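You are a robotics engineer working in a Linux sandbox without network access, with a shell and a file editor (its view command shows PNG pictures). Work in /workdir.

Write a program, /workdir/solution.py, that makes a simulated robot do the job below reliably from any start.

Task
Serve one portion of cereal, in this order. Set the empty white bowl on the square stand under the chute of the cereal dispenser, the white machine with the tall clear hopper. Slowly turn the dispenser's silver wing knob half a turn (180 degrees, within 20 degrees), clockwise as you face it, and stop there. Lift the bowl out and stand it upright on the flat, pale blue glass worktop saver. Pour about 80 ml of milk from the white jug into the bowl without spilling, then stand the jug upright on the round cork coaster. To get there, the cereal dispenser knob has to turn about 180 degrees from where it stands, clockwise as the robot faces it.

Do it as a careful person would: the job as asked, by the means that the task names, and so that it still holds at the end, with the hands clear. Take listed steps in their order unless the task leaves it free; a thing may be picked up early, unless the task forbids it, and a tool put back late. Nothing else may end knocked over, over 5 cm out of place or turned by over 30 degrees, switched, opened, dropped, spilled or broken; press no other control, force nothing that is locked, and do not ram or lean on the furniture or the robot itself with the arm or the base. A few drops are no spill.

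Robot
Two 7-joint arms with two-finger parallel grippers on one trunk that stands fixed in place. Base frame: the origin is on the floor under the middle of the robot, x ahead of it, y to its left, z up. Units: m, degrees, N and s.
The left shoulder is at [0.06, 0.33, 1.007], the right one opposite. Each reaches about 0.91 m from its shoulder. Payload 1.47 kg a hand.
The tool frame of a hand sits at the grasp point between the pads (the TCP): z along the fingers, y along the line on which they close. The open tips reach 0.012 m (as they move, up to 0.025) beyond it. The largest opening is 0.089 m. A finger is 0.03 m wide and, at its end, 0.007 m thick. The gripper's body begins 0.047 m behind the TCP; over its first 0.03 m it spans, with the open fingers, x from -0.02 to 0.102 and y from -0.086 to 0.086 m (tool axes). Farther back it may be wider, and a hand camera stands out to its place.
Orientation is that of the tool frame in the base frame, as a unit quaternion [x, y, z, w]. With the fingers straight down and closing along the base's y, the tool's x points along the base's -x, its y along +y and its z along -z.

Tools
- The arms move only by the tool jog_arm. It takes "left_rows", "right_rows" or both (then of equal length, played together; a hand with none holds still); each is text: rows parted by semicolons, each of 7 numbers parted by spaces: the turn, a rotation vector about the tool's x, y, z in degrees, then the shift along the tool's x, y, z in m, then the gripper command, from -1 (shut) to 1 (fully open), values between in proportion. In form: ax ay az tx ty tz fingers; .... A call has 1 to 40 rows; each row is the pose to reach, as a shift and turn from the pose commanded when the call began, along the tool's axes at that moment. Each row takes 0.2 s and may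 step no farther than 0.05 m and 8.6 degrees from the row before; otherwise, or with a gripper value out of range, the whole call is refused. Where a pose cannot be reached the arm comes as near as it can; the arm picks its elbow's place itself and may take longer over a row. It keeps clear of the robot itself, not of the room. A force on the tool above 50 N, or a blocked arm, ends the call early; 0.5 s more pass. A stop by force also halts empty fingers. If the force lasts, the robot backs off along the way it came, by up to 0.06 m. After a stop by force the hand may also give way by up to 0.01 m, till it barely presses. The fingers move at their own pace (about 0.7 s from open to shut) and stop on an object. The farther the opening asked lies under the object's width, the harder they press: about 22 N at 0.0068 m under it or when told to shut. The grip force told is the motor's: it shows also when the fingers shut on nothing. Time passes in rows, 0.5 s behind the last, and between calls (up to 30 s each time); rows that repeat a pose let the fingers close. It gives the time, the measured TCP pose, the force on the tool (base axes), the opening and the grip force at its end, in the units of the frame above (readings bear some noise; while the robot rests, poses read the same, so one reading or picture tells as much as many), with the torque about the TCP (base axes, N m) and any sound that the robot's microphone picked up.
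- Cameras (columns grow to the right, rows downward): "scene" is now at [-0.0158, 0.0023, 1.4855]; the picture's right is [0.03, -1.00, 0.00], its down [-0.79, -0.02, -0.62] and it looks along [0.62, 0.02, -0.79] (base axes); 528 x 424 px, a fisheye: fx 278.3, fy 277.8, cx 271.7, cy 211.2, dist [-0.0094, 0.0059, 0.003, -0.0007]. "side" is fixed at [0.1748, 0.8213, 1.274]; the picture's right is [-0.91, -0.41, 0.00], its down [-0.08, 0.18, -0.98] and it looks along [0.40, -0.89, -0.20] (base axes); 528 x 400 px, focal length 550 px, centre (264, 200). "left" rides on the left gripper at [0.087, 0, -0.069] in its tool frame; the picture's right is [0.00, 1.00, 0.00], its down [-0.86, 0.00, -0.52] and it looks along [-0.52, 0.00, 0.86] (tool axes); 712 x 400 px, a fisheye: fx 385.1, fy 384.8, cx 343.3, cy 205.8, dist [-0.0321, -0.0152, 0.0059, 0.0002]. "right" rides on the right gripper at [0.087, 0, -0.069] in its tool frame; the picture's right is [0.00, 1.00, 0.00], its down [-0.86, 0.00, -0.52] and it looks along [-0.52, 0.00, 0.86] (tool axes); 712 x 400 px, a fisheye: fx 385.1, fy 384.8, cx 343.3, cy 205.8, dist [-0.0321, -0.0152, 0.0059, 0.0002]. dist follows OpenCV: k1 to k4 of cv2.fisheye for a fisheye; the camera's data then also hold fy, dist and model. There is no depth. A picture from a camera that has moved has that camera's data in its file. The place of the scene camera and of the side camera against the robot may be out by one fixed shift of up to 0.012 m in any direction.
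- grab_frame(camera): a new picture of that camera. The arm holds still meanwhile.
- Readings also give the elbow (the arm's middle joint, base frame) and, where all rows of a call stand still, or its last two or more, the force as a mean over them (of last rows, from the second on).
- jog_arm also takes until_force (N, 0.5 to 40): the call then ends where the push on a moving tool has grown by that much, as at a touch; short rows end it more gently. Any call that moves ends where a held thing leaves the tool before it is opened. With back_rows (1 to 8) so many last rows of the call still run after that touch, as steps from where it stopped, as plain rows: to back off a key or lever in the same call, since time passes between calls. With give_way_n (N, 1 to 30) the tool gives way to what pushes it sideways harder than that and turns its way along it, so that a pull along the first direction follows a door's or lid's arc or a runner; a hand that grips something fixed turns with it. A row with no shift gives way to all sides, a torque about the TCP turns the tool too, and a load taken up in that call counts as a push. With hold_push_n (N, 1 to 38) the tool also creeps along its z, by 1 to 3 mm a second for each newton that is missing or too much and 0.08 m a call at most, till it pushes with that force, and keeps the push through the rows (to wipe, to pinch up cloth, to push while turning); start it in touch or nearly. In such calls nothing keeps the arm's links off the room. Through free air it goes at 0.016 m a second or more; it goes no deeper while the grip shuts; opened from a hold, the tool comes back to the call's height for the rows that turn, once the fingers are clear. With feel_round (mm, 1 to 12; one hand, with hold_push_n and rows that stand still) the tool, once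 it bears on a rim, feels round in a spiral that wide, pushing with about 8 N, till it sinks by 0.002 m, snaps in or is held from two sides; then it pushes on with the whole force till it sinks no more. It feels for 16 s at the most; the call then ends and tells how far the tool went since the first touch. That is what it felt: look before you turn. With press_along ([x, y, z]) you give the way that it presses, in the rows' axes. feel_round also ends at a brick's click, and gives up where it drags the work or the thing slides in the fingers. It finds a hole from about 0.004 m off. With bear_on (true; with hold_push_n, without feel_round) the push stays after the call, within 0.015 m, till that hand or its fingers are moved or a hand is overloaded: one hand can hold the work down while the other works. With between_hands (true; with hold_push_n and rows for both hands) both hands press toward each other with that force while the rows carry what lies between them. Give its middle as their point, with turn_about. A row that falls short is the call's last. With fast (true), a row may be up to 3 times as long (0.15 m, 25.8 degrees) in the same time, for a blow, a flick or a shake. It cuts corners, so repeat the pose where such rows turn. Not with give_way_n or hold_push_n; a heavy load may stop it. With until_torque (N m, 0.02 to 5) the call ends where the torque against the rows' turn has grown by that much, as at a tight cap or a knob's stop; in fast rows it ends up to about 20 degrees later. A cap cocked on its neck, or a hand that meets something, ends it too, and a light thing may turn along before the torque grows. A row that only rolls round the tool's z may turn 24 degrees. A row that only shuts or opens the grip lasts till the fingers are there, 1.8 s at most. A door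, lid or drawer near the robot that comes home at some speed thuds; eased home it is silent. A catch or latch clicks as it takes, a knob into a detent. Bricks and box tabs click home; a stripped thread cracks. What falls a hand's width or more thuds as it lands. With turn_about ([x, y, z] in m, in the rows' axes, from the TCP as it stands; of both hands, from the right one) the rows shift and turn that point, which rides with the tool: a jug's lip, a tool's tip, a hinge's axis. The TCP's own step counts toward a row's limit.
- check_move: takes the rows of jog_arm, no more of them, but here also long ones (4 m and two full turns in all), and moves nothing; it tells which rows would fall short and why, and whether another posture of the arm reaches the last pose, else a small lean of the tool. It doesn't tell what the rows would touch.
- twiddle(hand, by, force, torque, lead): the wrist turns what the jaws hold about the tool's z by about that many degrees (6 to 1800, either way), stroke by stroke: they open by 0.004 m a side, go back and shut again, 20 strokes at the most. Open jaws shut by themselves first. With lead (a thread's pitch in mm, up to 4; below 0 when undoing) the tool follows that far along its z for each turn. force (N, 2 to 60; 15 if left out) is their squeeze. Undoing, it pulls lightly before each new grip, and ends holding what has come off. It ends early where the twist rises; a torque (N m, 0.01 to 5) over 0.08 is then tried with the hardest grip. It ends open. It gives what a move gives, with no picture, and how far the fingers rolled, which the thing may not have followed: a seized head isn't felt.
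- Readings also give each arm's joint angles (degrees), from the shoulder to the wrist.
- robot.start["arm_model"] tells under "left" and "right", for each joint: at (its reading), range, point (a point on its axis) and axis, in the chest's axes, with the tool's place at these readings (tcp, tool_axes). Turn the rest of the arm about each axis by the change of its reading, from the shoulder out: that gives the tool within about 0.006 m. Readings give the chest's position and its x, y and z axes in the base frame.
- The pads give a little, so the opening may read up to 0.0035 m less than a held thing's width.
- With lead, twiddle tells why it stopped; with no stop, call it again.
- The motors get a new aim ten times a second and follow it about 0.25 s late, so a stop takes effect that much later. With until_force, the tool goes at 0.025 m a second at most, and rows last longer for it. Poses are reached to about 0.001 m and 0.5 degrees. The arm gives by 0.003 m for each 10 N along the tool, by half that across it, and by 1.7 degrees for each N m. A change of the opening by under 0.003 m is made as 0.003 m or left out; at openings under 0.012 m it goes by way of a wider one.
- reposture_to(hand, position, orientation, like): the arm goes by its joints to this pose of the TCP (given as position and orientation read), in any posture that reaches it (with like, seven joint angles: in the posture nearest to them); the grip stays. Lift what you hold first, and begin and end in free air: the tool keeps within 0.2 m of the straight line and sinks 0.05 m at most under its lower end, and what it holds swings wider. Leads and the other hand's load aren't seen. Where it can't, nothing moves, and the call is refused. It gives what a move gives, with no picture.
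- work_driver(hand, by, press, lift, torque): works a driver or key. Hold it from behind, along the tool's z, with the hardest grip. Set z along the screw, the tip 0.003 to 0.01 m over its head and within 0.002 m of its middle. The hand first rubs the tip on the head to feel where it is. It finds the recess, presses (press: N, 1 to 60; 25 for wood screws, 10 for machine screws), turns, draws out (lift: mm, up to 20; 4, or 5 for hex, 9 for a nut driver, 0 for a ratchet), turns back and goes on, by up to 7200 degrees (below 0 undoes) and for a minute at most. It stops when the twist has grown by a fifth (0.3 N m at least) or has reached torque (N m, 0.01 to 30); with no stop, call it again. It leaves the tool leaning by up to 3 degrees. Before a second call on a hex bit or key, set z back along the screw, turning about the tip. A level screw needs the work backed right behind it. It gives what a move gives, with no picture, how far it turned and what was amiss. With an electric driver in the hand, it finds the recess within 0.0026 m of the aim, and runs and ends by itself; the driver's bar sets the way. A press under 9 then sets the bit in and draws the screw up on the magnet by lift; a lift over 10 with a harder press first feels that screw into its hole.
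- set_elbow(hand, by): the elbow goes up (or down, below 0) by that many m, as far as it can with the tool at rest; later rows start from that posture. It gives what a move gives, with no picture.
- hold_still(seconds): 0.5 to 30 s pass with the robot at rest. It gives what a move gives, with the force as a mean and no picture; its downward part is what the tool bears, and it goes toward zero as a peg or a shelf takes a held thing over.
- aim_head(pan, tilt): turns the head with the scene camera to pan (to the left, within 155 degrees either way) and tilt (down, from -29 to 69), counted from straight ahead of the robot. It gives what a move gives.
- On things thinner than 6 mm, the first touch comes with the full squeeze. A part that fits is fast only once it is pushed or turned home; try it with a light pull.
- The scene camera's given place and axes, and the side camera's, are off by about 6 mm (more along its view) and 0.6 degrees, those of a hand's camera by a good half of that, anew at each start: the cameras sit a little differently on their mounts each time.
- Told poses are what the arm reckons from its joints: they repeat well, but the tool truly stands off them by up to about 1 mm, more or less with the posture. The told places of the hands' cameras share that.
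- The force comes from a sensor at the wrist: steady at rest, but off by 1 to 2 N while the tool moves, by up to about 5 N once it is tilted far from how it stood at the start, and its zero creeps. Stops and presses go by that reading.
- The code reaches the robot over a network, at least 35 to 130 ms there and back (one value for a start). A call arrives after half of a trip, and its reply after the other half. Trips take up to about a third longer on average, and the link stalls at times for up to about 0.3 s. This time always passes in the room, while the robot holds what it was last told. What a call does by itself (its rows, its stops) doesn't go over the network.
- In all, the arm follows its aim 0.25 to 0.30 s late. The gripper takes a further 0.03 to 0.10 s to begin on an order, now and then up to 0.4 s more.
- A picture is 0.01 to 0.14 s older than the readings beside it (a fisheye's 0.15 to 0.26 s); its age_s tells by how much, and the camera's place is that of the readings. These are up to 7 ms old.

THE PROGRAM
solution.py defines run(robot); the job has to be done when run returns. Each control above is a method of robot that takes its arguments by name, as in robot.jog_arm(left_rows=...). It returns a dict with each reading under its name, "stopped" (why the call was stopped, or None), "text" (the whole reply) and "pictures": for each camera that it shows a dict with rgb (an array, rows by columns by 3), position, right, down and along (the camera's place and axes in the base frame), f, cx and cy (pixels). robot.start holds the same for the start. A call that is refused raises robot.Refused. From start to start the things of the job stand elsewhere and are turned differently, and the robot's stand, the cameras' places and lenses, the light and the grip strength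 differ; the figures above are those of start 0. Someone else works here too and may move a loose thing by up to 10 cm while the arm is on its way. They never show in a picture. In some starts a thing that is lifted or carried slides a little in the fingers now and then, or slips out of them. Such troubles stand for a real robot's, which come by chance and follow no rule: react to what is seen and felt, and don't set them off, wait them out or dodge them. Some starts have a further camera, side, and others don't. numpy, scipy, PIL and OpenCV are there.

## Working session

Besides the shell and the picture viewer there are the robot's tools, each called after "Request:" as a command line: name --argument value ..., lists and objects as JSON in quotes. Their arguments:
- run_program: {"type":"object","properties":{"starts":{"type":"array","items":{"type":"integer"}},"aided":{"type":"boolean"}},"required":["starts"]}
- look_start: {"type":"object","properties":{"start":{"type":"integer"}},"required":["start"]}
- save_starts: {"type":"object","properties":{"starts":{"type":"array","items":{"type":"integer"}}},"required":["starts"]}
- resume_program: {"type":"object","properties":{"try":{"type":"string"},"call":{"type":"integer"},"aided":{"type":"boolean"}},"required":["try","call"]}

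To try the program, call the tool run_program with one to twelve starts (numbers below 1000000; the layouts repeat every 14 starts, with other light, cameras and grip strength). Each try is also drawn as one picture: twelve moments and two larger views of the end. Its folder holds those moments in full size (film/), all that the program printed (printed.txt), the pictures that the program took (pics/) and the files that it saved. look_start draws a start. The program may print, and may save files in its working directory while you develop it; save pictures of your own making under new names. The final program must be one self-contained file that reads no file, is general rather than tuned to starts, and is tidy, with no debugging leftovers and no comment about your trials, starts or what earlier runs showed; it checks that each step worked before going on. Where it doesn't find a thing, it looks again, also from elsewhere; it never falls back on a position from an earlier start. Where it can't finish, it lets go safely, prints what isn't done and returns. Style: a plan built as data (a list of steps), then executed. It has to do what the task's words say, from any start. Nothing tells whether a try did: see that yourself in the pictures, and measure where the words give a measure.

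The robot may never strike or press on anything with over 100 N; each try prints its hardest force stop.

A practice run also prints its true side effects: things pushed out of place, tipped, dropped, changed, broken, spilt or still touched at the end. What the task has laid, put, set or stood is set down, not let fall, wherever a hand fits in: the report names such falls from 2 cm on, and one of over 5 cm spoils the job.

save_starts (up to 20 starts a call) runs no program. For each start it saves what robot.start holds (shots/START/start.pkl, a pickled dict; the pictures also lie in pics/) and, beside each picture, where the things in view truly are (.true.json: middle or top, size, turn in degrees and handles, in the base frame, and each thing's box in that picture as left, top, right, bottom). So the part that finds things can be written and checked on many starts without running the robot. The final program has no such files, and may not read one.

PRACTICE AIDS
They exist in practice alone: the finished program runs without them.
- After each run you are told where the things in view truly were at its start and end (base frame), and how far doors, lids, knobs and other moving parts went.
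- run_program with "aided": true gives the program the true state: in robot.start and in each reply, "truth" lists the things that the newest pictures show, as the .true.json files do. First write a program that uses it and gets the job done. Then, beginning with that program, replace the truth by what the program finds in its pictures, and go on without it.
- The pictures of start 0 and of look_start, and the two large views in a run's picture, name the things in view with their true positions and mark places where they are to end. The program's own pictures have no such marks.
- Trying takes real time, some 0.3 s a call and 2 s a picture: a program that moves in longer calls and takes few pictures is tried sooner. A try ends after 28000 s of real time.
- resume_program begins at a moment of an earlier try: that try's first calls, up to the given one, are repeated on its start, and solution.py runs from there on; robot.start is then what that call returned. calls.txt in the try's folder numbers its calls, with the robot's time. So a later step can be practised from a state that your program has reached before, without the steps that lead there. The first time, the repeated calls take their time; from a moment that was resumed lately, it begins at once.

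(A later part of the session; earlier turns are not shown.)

View /workdir/dev/scene_a.png

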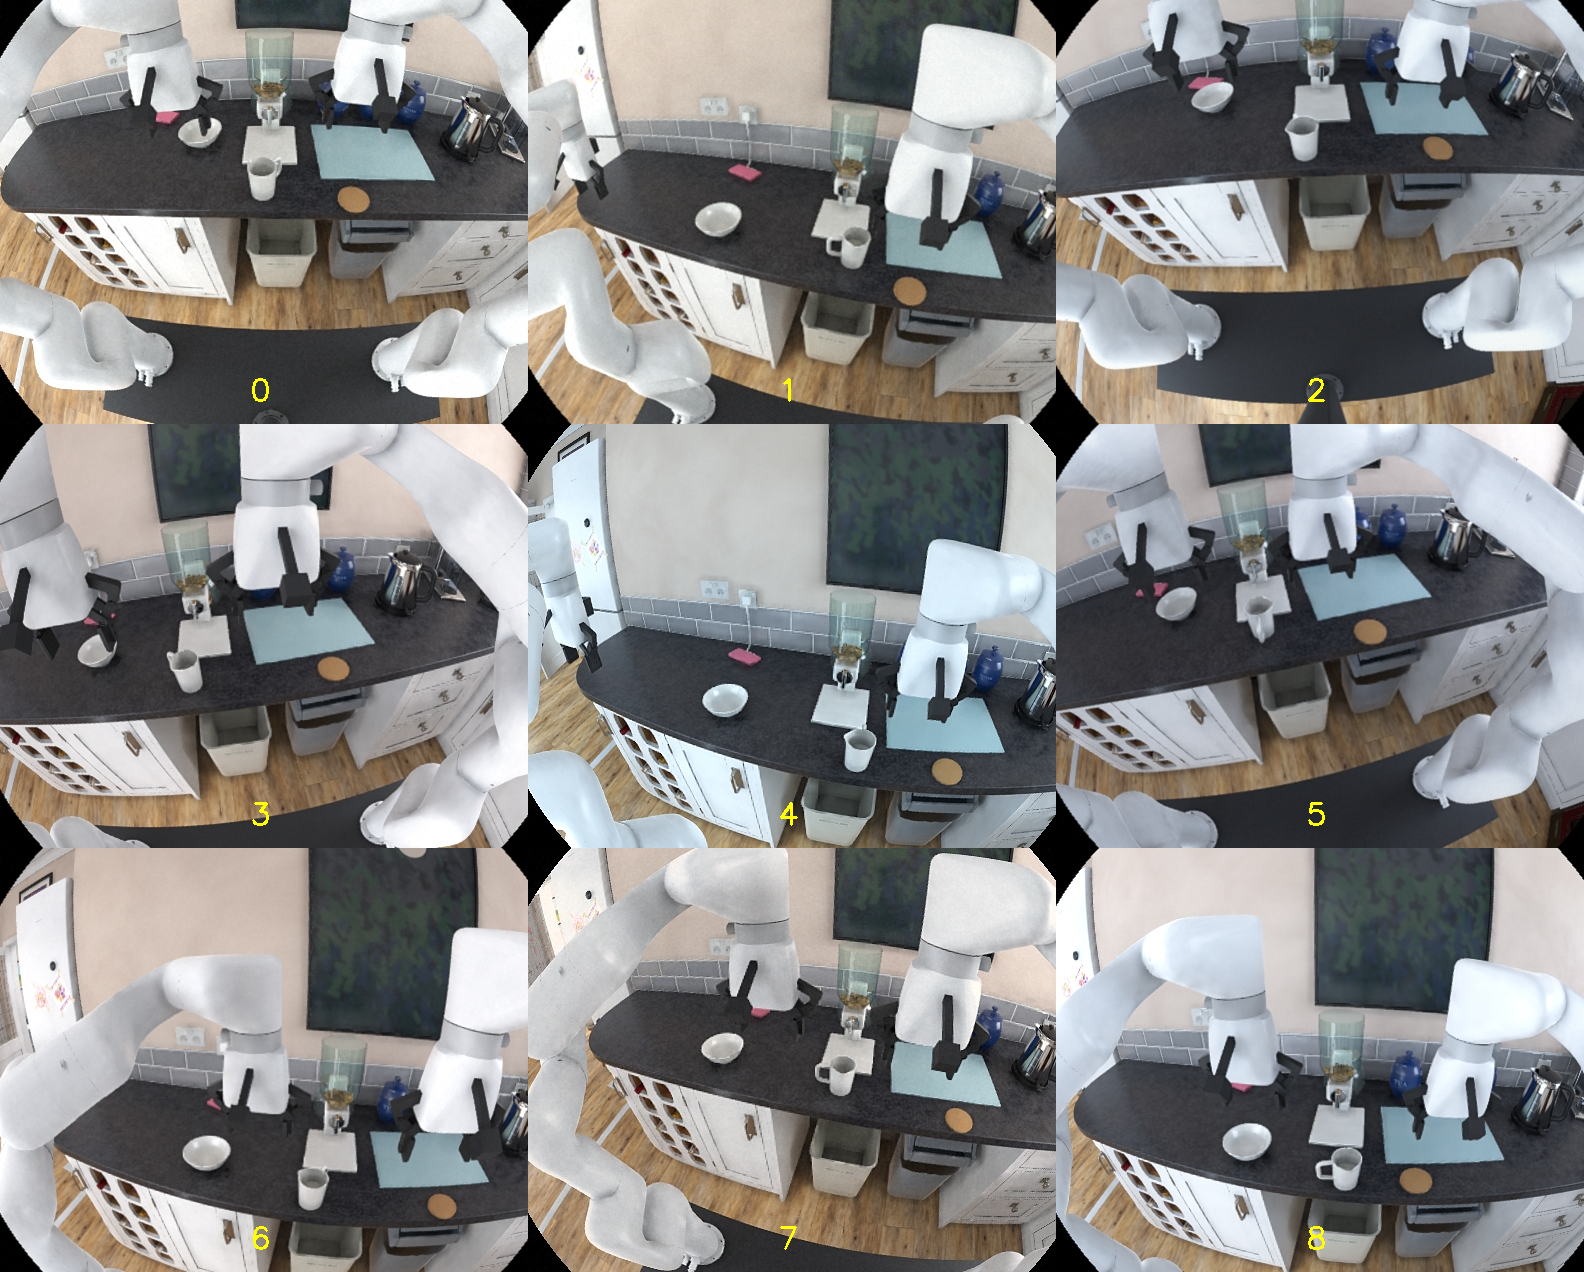

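View /workdir/dev/scene_b.png

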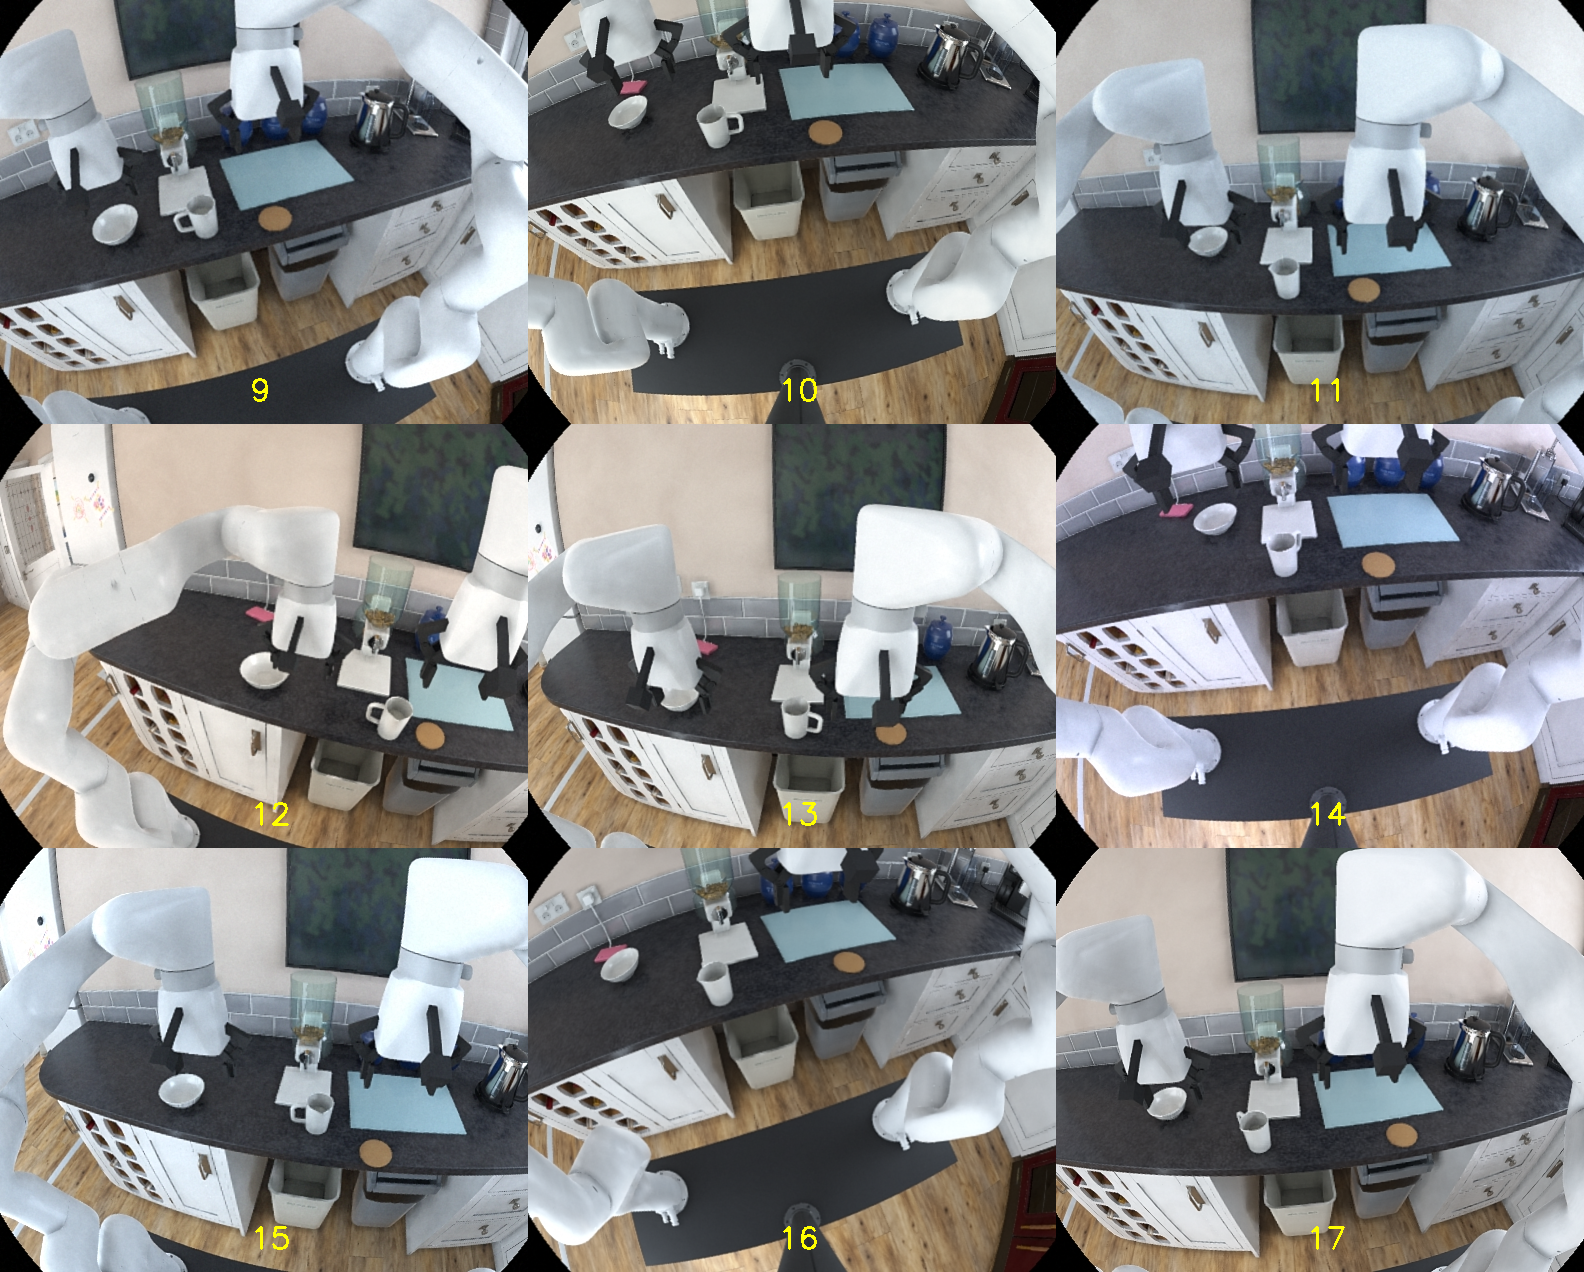

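```bash
cd /workdir; python3 -c "
import cv2,numpy as np
ims=[cv2.imread(f'shots/{s}/pics/000_side.png') for s in range(9)]
cv2.imwrite(f'dev/side_a.png',np.vstack([np.hstack(ims[i*3:i*3+3]) for i in range(3)]))
i=cv2.imread('shots/0/pics/000_side.png')[50:380,0:380]
cv2.imwrite('dev/t.png',cv2.resize(i,None,fx=3.5,fy=3.5,interpolation=cv2.INTER_CUBIC))
"
```

```text
(no output)
```

View /workdir/dev/side_a.png

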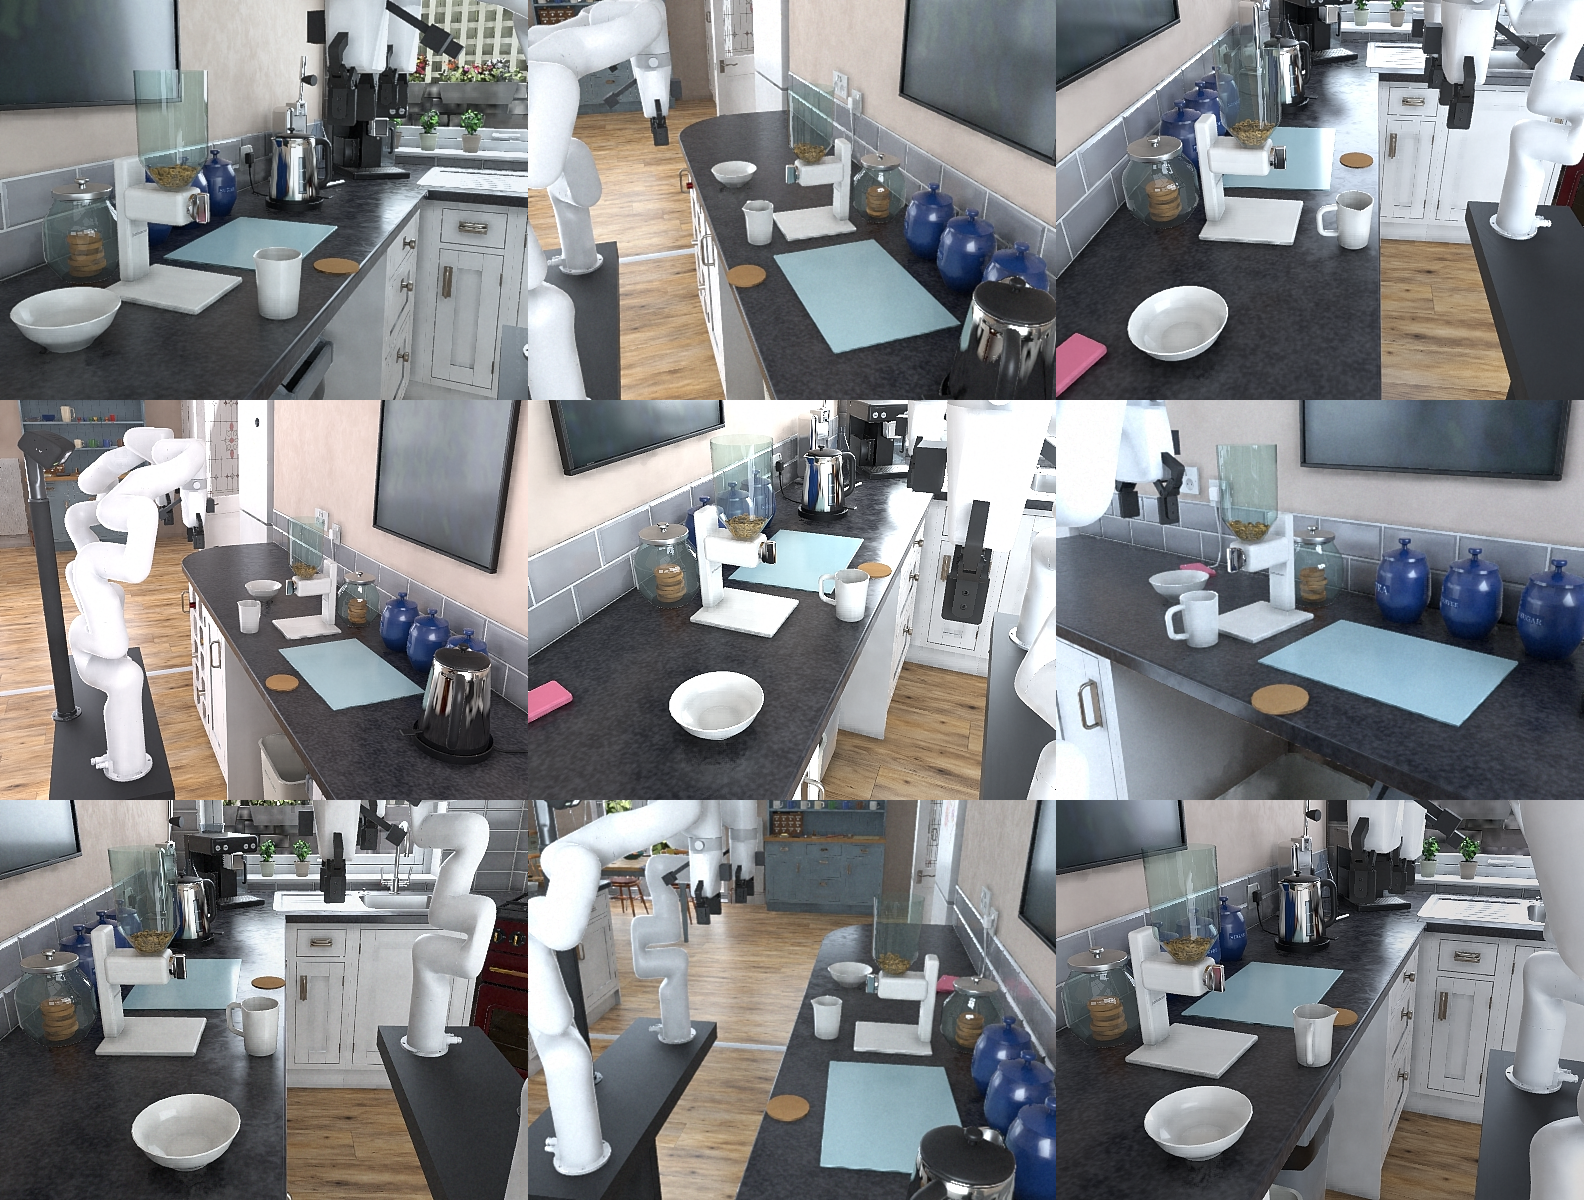

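View /workdir/dev/t.png

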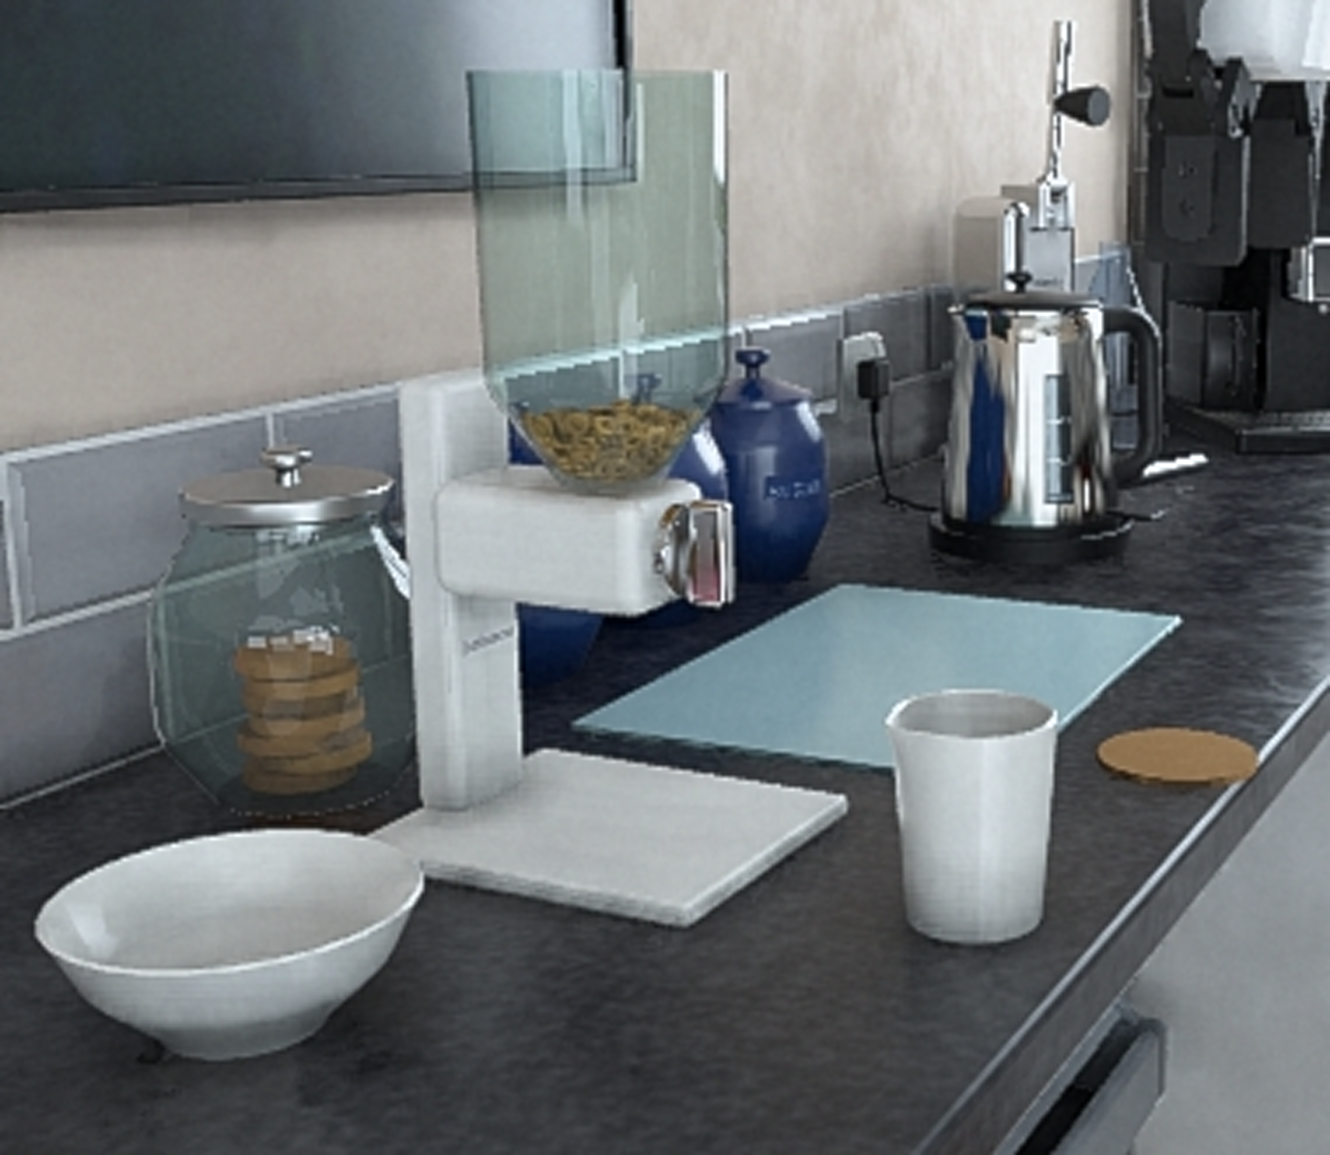

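```bash
cd /workdir; cat > dev/base.py <<'E'
import numpy as np, cv2, pickle, json, time
from scipy.spatial.transform import Rotation as Rot, Slerp
np.set_printoptions(precision=4,suppress=True,linewidth=150)
UP=np.array([0,0,1.])
def unit(v):
    v=np.asarray(v,float); return v/np.linalg.norm(v)
def heading(deg):
    a=np.radians(deg); return np.array([np.cos(a),np.sin(a),0.])
def turn(axis,deg): return Rot.from_rotvec(unit(axis)*np.radians(deg)).as_matrix()
def frame(z,x):
    z=unit(z); x=unit(np.asarray(x,float)-z*np.dot(x,z)); return np.column_stack([x,np.cross(z,x),z])
def project(cam,P):
    d=np.asarray(P,float)-cam['position']
    x,y,z=d@cam['right'],d@cam['down'],d@cam['along']
    if 'dist' in cam:
        r=np.hypot(x,y)+1e-12; t=np.arctan2(r,z); k=cam['dist']; t2=t*t
        s=t*(1+t2*(k[0]+t2*(k[1]+t2*(k[2]+t2*k[3]))))/r
    else: s=1/z
    return np.stack([cam['cx']+cam['f']*x*s,cam['cy']+cam.get('fy',cam['f'])*y*s],-1)
def rays(cam,uv):
    uv=np.asarray(uv,float)
    x=(uv[...,0]-cam['cx'])/cam['f']; y=(uv[...,1]-cam['cy'])/cam.get('fy',cam['f'])
    r=np.hypot(x,y)+1e-12
    if 'dist' in cam:
        k=cam['dist']; t=r.copy()
        for _ in range(10):
            t2=t*t; t=r/(1+t2*(k[0]+t2*(k[1]+t2*(k[2]+t2*k[3]))))
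    else: t=np.arctan(r)
    s=np.sin(t)/r
    return (x*s)[...,None]*cam['right']+(y*s)[...,None]*cam['down']+np.cos(t)[...,None]*cam['along']
def on_plane(cam,uv,z,n=UP):
    d=rays(cam,uv); return cam['position']+d*((z-cam['position']@n)/(d@n))[...,None]
def loadpic(path):
    c=json.load(open(path+'.json'))
    c={k:(np.array(v) if isinstance(v,list) else v) for k,v in c.items()}
    c['rgb']=cv2.imread(path+'.png')[:,:,::-1].copy(); return c
def fk(model,q):
    R=np.eye(3); t=np.zeros(3); pts=[]; axs=[]
    for p,a,q0,qi in zip(model['point'],model['axis'],model['at'],q):
        p=np.array(p); pts.append(R@p+t); axs.append(R@unit(a))
        Q=turn(a,qi-q0); t=R@(p-Q@p)+t; R=R@Q
    off=np.array([0,0,1.007])
    return R@np.array(model['tcp'])+t+off, R@np.array(model['tool_axes']).T, np.array(pts)+off, np.array(axs)
class Bot:
    def __init__(s,robot):
        s.r=robot; s.last=dict(robot.start); s.grip={h:(1.0 if robot.start[h+'_grasp_force']<1 else -1.0) for h in('left','right')}; s.n=0
    def note(s,rep):
        s.last.update(rep); return rep
    def pose(s,h):
        return np.array(s.last[h+'_position']),Rot.from_quat(s.last[h+'_orientation']).as_matrix()
    def path(s,h,ways,v=0.2,w=40,**kw):
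        p0,R0=s.pose(h); p,R=p0,R0; seq=[]
        for p1,R1 in ways:
            p1=np.asarray(p1,float); rv=Rot.from_matrix(R.T@R1).as_rotvec()
            n=max(1,int(np.ceil(max(np.linalg.norm(p1-p)/(v*.2),np.degrees(np.linalg.norm(rv))/(w*.2)))))
            for i in range(1,n+1): seq.append((p+(p1-p)*i/n,R@Rot.from_rotvec(rv*i/n).as_matrix()))
            p,R=p1,R1
        while seq:
            p0,R0=s.pose(h); rows=[]
            while seq and len(rows)<40:
                p,R=seq[0]; rv=np.degrees(Rot.from_matrix(R0.T@R).as_rotvec())
                if np.linalg.norm(rv)>150: break
                seq.pop(0); rows.append(' '.join('%.5f'%x for x in [*rv,*(R0.T@(p-p0)),s.grip[h]]))
            rep=s.note(s.r.jog_arm(**{h+'_rows':';'.join(rows)},**kw))
            if rep['stopped']: print('STOP',rep['stopped']); break
        p,R=s.pose(h)
        print(h,'t',rep['clock'],'at',p,'err %.4f %.1f'%(np.linalg.norm(p-p1),np.degrees(Rot.from_matrix(R.T@R1).magnitude())),'q',rep[h+'_joint angles'],'F',rep[h+'_wrist_force'],rep[h+'_wrist_torque'],'w',rep[h+'_grip_width'])
        return rep
    def go(s,h,p,R=None,**kw): return s.path(h,[(p,s.pose(h)[1] if R is None else R)],**kw)
    def jaws(s,h,width):
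        s.grip[h]=float(np.clip(width/0.089*2-1,-1,1))
        rep=s.note(s.r.jog_arm(**{h+'_rows':'0 0 0 0 0 0 %.4f'%s.grip[h]}))
        print(h,'jaws',rep[h+'_grip_width'],rep[h+'_grasp_force'],'F',rep[h+'_wrist_force'],rep[h+'_wrist_torque']); return rep
    def pic(s,c):
        return s.note(s.r.grab_frame(camera=c))['pictures'][c]
    def weigh(s,h,t=1.):
        rep=s.note(s.r.hold_still(seconds=t)); print('weigh',rep['clock'],rep[h+'_wrist_force'],rep[h+'_wrist_torque']); return rep
    def thing(s,name):
        return [t for t in s.last['truth'] if t['name']==name][0]
def look_at(target,campos,xhint):
    # tool pose putting the hand camera at campos looking at target
    a=unit(np.asarray(target)-campos); C=frame(a,xhint)
    R=C@turn([0,1,0],31.1)
    return np.asarray(campos)-R@np.array([.087,0,-.069]),R
E
cat > dev/e1.py <<'E'
def run(robot):
    b=Bot(robot)
    print(robot.start.get('truth'))
    D=frame([0,0,-1],[-1,0,0])
    t=time.time()
    rep=b.go('left',[0.35,0.45,1.25],D); print(time.time()-t); print(rep['text']); print(rep.keys(), list(rep['pictures']))
    for i in range(3): rep=b.weigh('right',1)
    print(rep['text'])
    J=np.array([0.523,0.021,0.955])
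    b.go('right',[0.48,0.02,1.2],D); b.pic('right')
    b.go('right',[0.51,0.02,1.08],D); b.pic('right')
    p,R=look_at(J,J+[0,0,0.22],[-1,0,0]); b.go('right',p,R); b.pic('right')
    b.pic('side')
    b.go('right',[0.4,-0.35,1.2],D)
    rep=b.note(robot.aim_head(pan=0,tilt=40)); print(rep['text'], list(rep['pictures'])); b.pic('scene')
    B=np.array([0.741,0.258,0.935])
    p,R=look_at(B,B+[0,0,0.25],[-1,0,0]); b.go('left',[0.6,0.3,1.2]); b.go('left',[0.72,0.27,1.15],D); b.pic('left')
    H=frame([1,0,0],[0,0,1])
    b.go('left',[0.55,0.3,1.2],frame([1,0,-1],[-1,0,0]))
    print(robot.check_move(left_rows='0 0 90 0 0 0 1')['text'])
    b.pic('left'); b.pic('side')
E
cat dev/base.py dev/e1.py > solution.py
```

```text
(no output)
```

Request:
run_program --starts '[0]' --aided true

```text
start 0: the program ran to its end; ended at 25 s after 21 calls; force stops 0; side effects: none; picture: runs/002_start0/film.png
truly, at the start (base frame, m): cereal bowl middle [0.741, 0.258, 0.933], turned -176.0 degrees; cereal dispenser stand top [0.705, 0.02, 0.916], turned -90.0 degrees; cereal dispenser knob middle [0.662, 0.02, 1.064], turned to 0.0 degrees (shut 0.0, open 360.0); glass worktop saver middle [0.71, -0.33, 0.907], turned -88.0 degrees; milk jug middle [0.523, 0.021, 0.955], turned -39.0 degrees; cork coaster middle [0.485, -0.222, 0.908], turned -111.0 degrees
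truly, at the end (base frame, m): cereal bowl middle [0.741, 0.258, 0.933], turned -176.0 degrees; cereal dispenser stand top [0.705, 0.02, 0.916], turned -90.0 degrees; cereal dispenser knob middle [0.662, 0.02, 1.064], turned to 0.0 degrees (shut 0.0, open 360.0); glass worktop saver middle [0.71, -0.33, 0.907], turned -88.0 degrees; milk jug middle [0.523, 0.021, 0.955], turned -39.0 degrees; cork coaster middle [0.485, -0.222, 0.908], turned -111.0 degrees; cereal dispenser middle [0.72, 0.02, 1.1], turned -90.0 degrees
truly, parts that move: cereal dispenser knob turns from 0 (shut) to 360 (open) degrees: 0 at the start, 0 to 0 on the way, 0 at the end
19]
right_position: [0.3683, -0.1346, 1.2448]
right_orientation: [0.001, 1.0, -0.001, 0.0]
right_wrist_force: [-0.1, 0.2, 0.0]
right_mean force: [-0.08, 0.15, 0.02]
right_wrist_torque: [-0.03, -0.02, 0.0]
right_grip_width: 0.0888
right_grasp_force: 0.0
right_joint angles: [55.0, -12.4, -17.6, 82.2, -4.1, 109.7, -143.6]
right_elbow: [0.0652, -0.351, 1.3038]
chest position: [0.0001, 0.0001, 1.0071]
chest axes: [[1.0, 0.0, 0.0], [0.0, 1.0, 0.0], [0.0, 0.0, 1.0]]
head pan, tilt: [1.5, 51.9]
right t 9.6 at [0.4788 0.0194 1.2019] err 0.0023 0.2 q [47.3, 30.0, -17.1, 36.1, 9.2, 114.7, -143.6] F [0.1, -0.2, 0.5] [0.01, 0.02, -0.01] w 0.0888
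right t 12.0 at [0.5107 0.0215 1.0783] err 0.0024 0.1 q [50.1, 20.8, -16.2, 72.5, 5.6, 87.5, -145.4] F [0.1, 0.0, 0.0] [-0.01, 0.03, -0.02] w 0.0888
right t 13.4 at [0.5334 0.0208 1.075 ] err 0.0287 17.6 q [36.9, 49.0, -15.1, 25.3, 19.4, 117.9, -147.2] F [0.2, -0.3, -0.4] [0.03, 0.05, -0.01] w 0.0888
right t 16.8 at [ 0.3983 -0.3493  1.1992] err 0.0020 0.4 q [38.7, -25.2, -28.4, 98.6, -11.6, 103.7, -170.0] F [-0.2, 0.8, -0.6] [-0.11, -0.04, 0.0] w 0.0888
clock: 18.0
left_position: [0.3495, 0.4502, 1.249]
left_orientation: [-0.001, 1.0, 0.0, 0.0]
left_wrist_force: [0.2, -0.1, 0.1]
left_wrist_torque: [0.0, 0.03, 0.0]
left_grip_width: 0.0888
left_grasp_force: 0.0
left_joint angles: [66.2, -41.7, -40.7, 86.4, -31.3, 123.4, -165.0]
left_elbow: [0.025, 0.495, 1.2519]
right_position: [0.3987, -0.3493, 1.199]
right_orientation: [0.002, 1.0, 0.003, -0.001]
right_wrist_force: [-0.1, 0.0, -0.3]
right_wrist_torque: [-0.01, -0.01, -0.01]
right_grip_width: 0.0888
right_grasp_force: 0.1
right_joint angles: [38.6, -25.2, -28.3, 98.6, -11.7, 103.6, -169.9]
right_elbow: [0.0109, -0.4012, 1.2919]
chest position: [0.0001, 0.0001, 1.0071]
chest axes: [[1.0, 0.0, 0.0], [0.0, 1.0, 0.0], [0.0, 0.0, 1.0]]
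head pan, tilt: [0.0, 40.0] []
left t 20.6 at [0.5997 0.2994 1.2009] err 0.0011 0.2 q [155.7, -37.8, -108.3, 38.9, -41.9, 119.6, -160.9] F [0.3, -0.1, 0.2] [0.01, 0.04, 0.0] w 0.0888
left t 22.1 at [0.6182 0.2934 1.1916] err 0.1124 0.3 q [173.4, -44.0, -120.6, 18.6, -46.9, 124.7, -167.2] F [-0.1, -0.4, -0.3] [0.03, -0.03, 0.01] w 0.0888
left t 24.5 at [0.5497 0.3006 1.1999] err 0.0007 0.2 q [69.0, -43.3, -43.0, 121.0, -55.7, 56.5, -138.9] F [0.5, -0.6, -0.1] [0.05, 0.04, 0.07] w 0.0888
left hand would fall short: row 1 (row 1: joint 7 at its end (1 is at the shoulder); short by 0.0 m and 43.0 degrees; another posture of the arm reaches the last pose)
```

```bash
cd /workdir; ls -R runs/002_start0; cat runs/002_start0/calls.txt | cut -c1-200; head -c 3800 runs/002_start0/printed.txt | tail -c 2900
```

```text
runs/002_start0:
calls.txt
film
film.png
pics
printed.txt
solution.py

runs/002_start0/film:
00_0s.png
01_6s.png
02_6s.png
03_12s.png
04_12s.png
05_18s.png
06_18s.png
07_18s.png
08_18s.png
09_24s.png
10_24s.png
11_25s.png

runs/002_start0/pics:
000_left.json
000_left.png
000_right.json
000_right.png
000_scene.json
000_scene.png
000_side.json
000_side.png
007_right.json
007_right.png
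010_right.json
010_right.png
012_right.json
012_right.png
013_side.json
013_side.png
017_scene.json
017_scene.png
020_left.json
020_left.png
024_left.json
024_left.png
025_side.json
025_side.png
1 2.2 s jog_arm
2 3.9 s hold_still
3 5.5 s hold_still
4 7.1 s hold_still
5 9.6 s jog_arm
6 9.8 s grab_frame
7 12.0 s jog_arm
8 12.2 s grab_frame
9 13.4 s jog_arm
10 13.6 s grab_frame
11 13.7 s grab_frame
12 16.8 s jog_arm
13 18.0 s aim_head
14 18.1 s grab_frame
15 20.6 s jog_arm
16 22.1 s jog_arm
17 22.2 s grab_frame
18 24.5 s jog_arm
19 24.6 s check_move
20 24.7 s grab_frame
21 24.8 s grab_frame
2.2 at [0.3497 0.4508 1.249 ] err 0.0013 0.2 q [66.3, -41.9, -40.9, 86.3, -31.3, 123.4, -165.0] F [0.4, -0.5, 0.3] [0.05, 0.06, 0.01] w 0.0888
1.1824264526367188
clock: 2.2
left_position: [0.3497, 0.4508, 1.249]
left_orientation: [0.0, 1.0, -0.002, 0.0]
left_wrist_force: [0.4, -0.5, 0.3]
left_wrist_torque: [0.05, 0.06, 0.01]
left_grip_width: 0.0888
left_grasp_force: 0.0
left_joint angles: [66.3, -41.9, -40.9, 86.3, -31.3, 123.4, -165.0]
left_elbow: [0.0249, 0.496, 1.252]
right_position: [0.3683, -0.1348, 1.2447]
right_orientation: [0.001, 1.0, -0.001, 0.0]
right_wrist_force: [-0.1, 0.0, 0.0]
right_wrist_torque: [0.0, -0.02, 0.0]
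right_grip_width: 0.0888
right_grasp_force: 0.0
right_joint angles: [55.0, -12.5, -17.6, 82.2, -4.1, 109.6, -143.6]
right_elbow: [0.0652, -0.351, 1.3038]
left joints allow a turn about the tool's z of: [40.0, -360.0]
chest position: [0.0001, 0.0001, 1.0071]
chest axes: [[1.0, 0.0, 0.0], [0.0, 1.0, 0.0001], [0.0, -0.0001, 1.0]]
head pan, tilt: [1.5, 51.9]
dict_keys(['stopped', 'text', 'clock', 'left_position', 'left_orientation', 'left_wrist_force', 'left_wrist_torque', 'left_grip_width', 'left_grasp_force', 'left_joint angles', 'left_elbow', 'right_position', 'right_orientation', 'right_wrist_force', 'right_wrist_torque', 'right_grip_width', 'right_grasp_force', 'right_joint angles', 'right_elbow', "left joints allow a turn about the tool's z of", 'chest position', 'chest axes', 'head pan, tilt', 'truth', 'pictures']) []
weigh 3.9 [-0.2, 0.2, 0.2] [-0.04, -0.03, 0.0]
weigh 5.5 [-0.1, 0.3, 0.1] [-0.04, -0.01, 0.0]
weigh 7.1 [-0.1, 0.2, 0.0] [-0.03, -0.02, 0.0]
clock: 7.1
left_position: [0.3497, 0.4503, 1.2492]
left_orientation: [-0.001, 1.0, 0.0, 0.0]
left_wrist_force: [0.1, -0.1, 0.1]
left_mean force: [0.15, -0.15, -0.03]
left_wrist_torque: [0.0, 0.03, 0.0]
left_grip_width: 0.0888
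left_grasp_force: 0.0
left_joint angles: [66.2, -41.7, -40.7, 86.4, -31.3, 123.4, -165.0]
left_elbow: [0.025, 0.495, 1.2519]
right_position: [0.3683, -0.1346, 1.2448]
right_orientation: [0.001, 1.0, -0.001, 0.0]
right_wrist_force: [-0.1, 0.2, 0.0]
right_mean force: [-0.08, 0.15, 0.02]
right_wrist_torque: [-0.03, -0.02, 0.0]
right_grip_width: 0.0888
right_grasp_force: 0.0
right_joint angles: [55.0, -12.4, -17.6, 82.2, -4.1, 109.7, -143.6]
right_elbow: [0.0652, -0.351, 1.3038]
chest position: [0.0001, 0.0001, 1.0071]
chest axes: [[1.0, 0.0, 0.0], [0.0, 1.0, 0.0], [0.0, 0.0, 1.0]]
head pan, tilt: [1.5, 51.9]
right t 9.6 at [0.4788 0.0194 1.2019] err 0.0023 0.2 q [47.3, 30.0, -17.1, 36.1, 9.2, 114.7, -143.6] F [0.1, -0.2, 0.5] [0.01, 0.02, -0.01] w 0.0888
right t 12.0 at [0.5107 0.0215 1.0783] err 0.0024 0.1 q [50.1, 20.8, -16.2, 72.5, 5.6, 87.5, -145.4] F [0.1, 0.0, 0.0] [-0.01, 0.03, -0.02] w 0.0888
right t 13.4 at [0.5334 0.0208 1.075 ] err 0.0287 17.6 q [36.9, 49.0, -15.1, 25.3, 19.4, 117.9, -147.2] F [0.2, -0.3, -0.4] [0.03, 0.05, -0.01] w 0.0888
```

View /workdir/runs/002_start0/film.png

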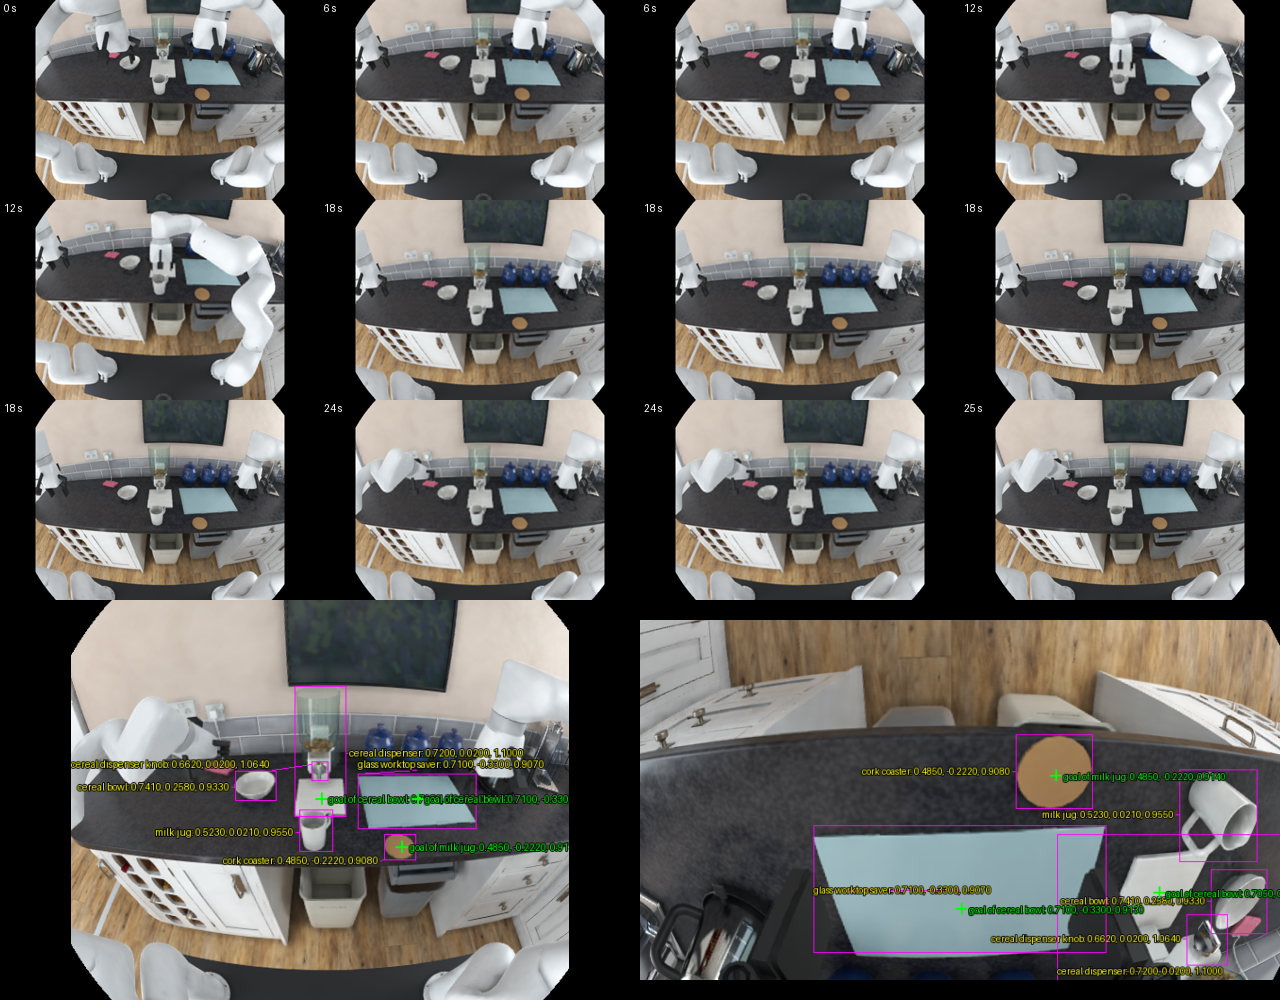

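```bash
cd /workdir; cat > dev/mont.py <<'E'
import cv2,numpy as np,sys
def mont(ims,cols,out,names=None):
    h=max(i.shape[0] for i in ims); w=max(i.shape[1] for i in ims)
    rows=(len(ims)+cols-1)//cols; M=np.zeros((rows*h,cols*w,3),np.uint8)
    for k,i in enumerate(ims):
        i=i.copy()
        if names: cv2.putText(i,names[k],(3,14),0,.5,(0,255,255),1)
        M[k//cols*h:k//cols*h+i.shape[0],k%cols*w:k%cols*w+i.shape[1]]=i
    cv2.imwrite(out,M)
if __name__=='__main__':
    fs=sys.argv[2:]; mont([cv2.imread(f) for f in fs],int(sys.argv[1]),'/workdir/dev/t.png',[f.split('/')[-1][:-4] for f in fs])
E
cd runs/002_start0/pics; python3 /workdir/dev/mont.py 2 007_right.png 010_right.png 012_right.png 013_side.png 020_left.png 024_left.png
```

```text
(no output)
```

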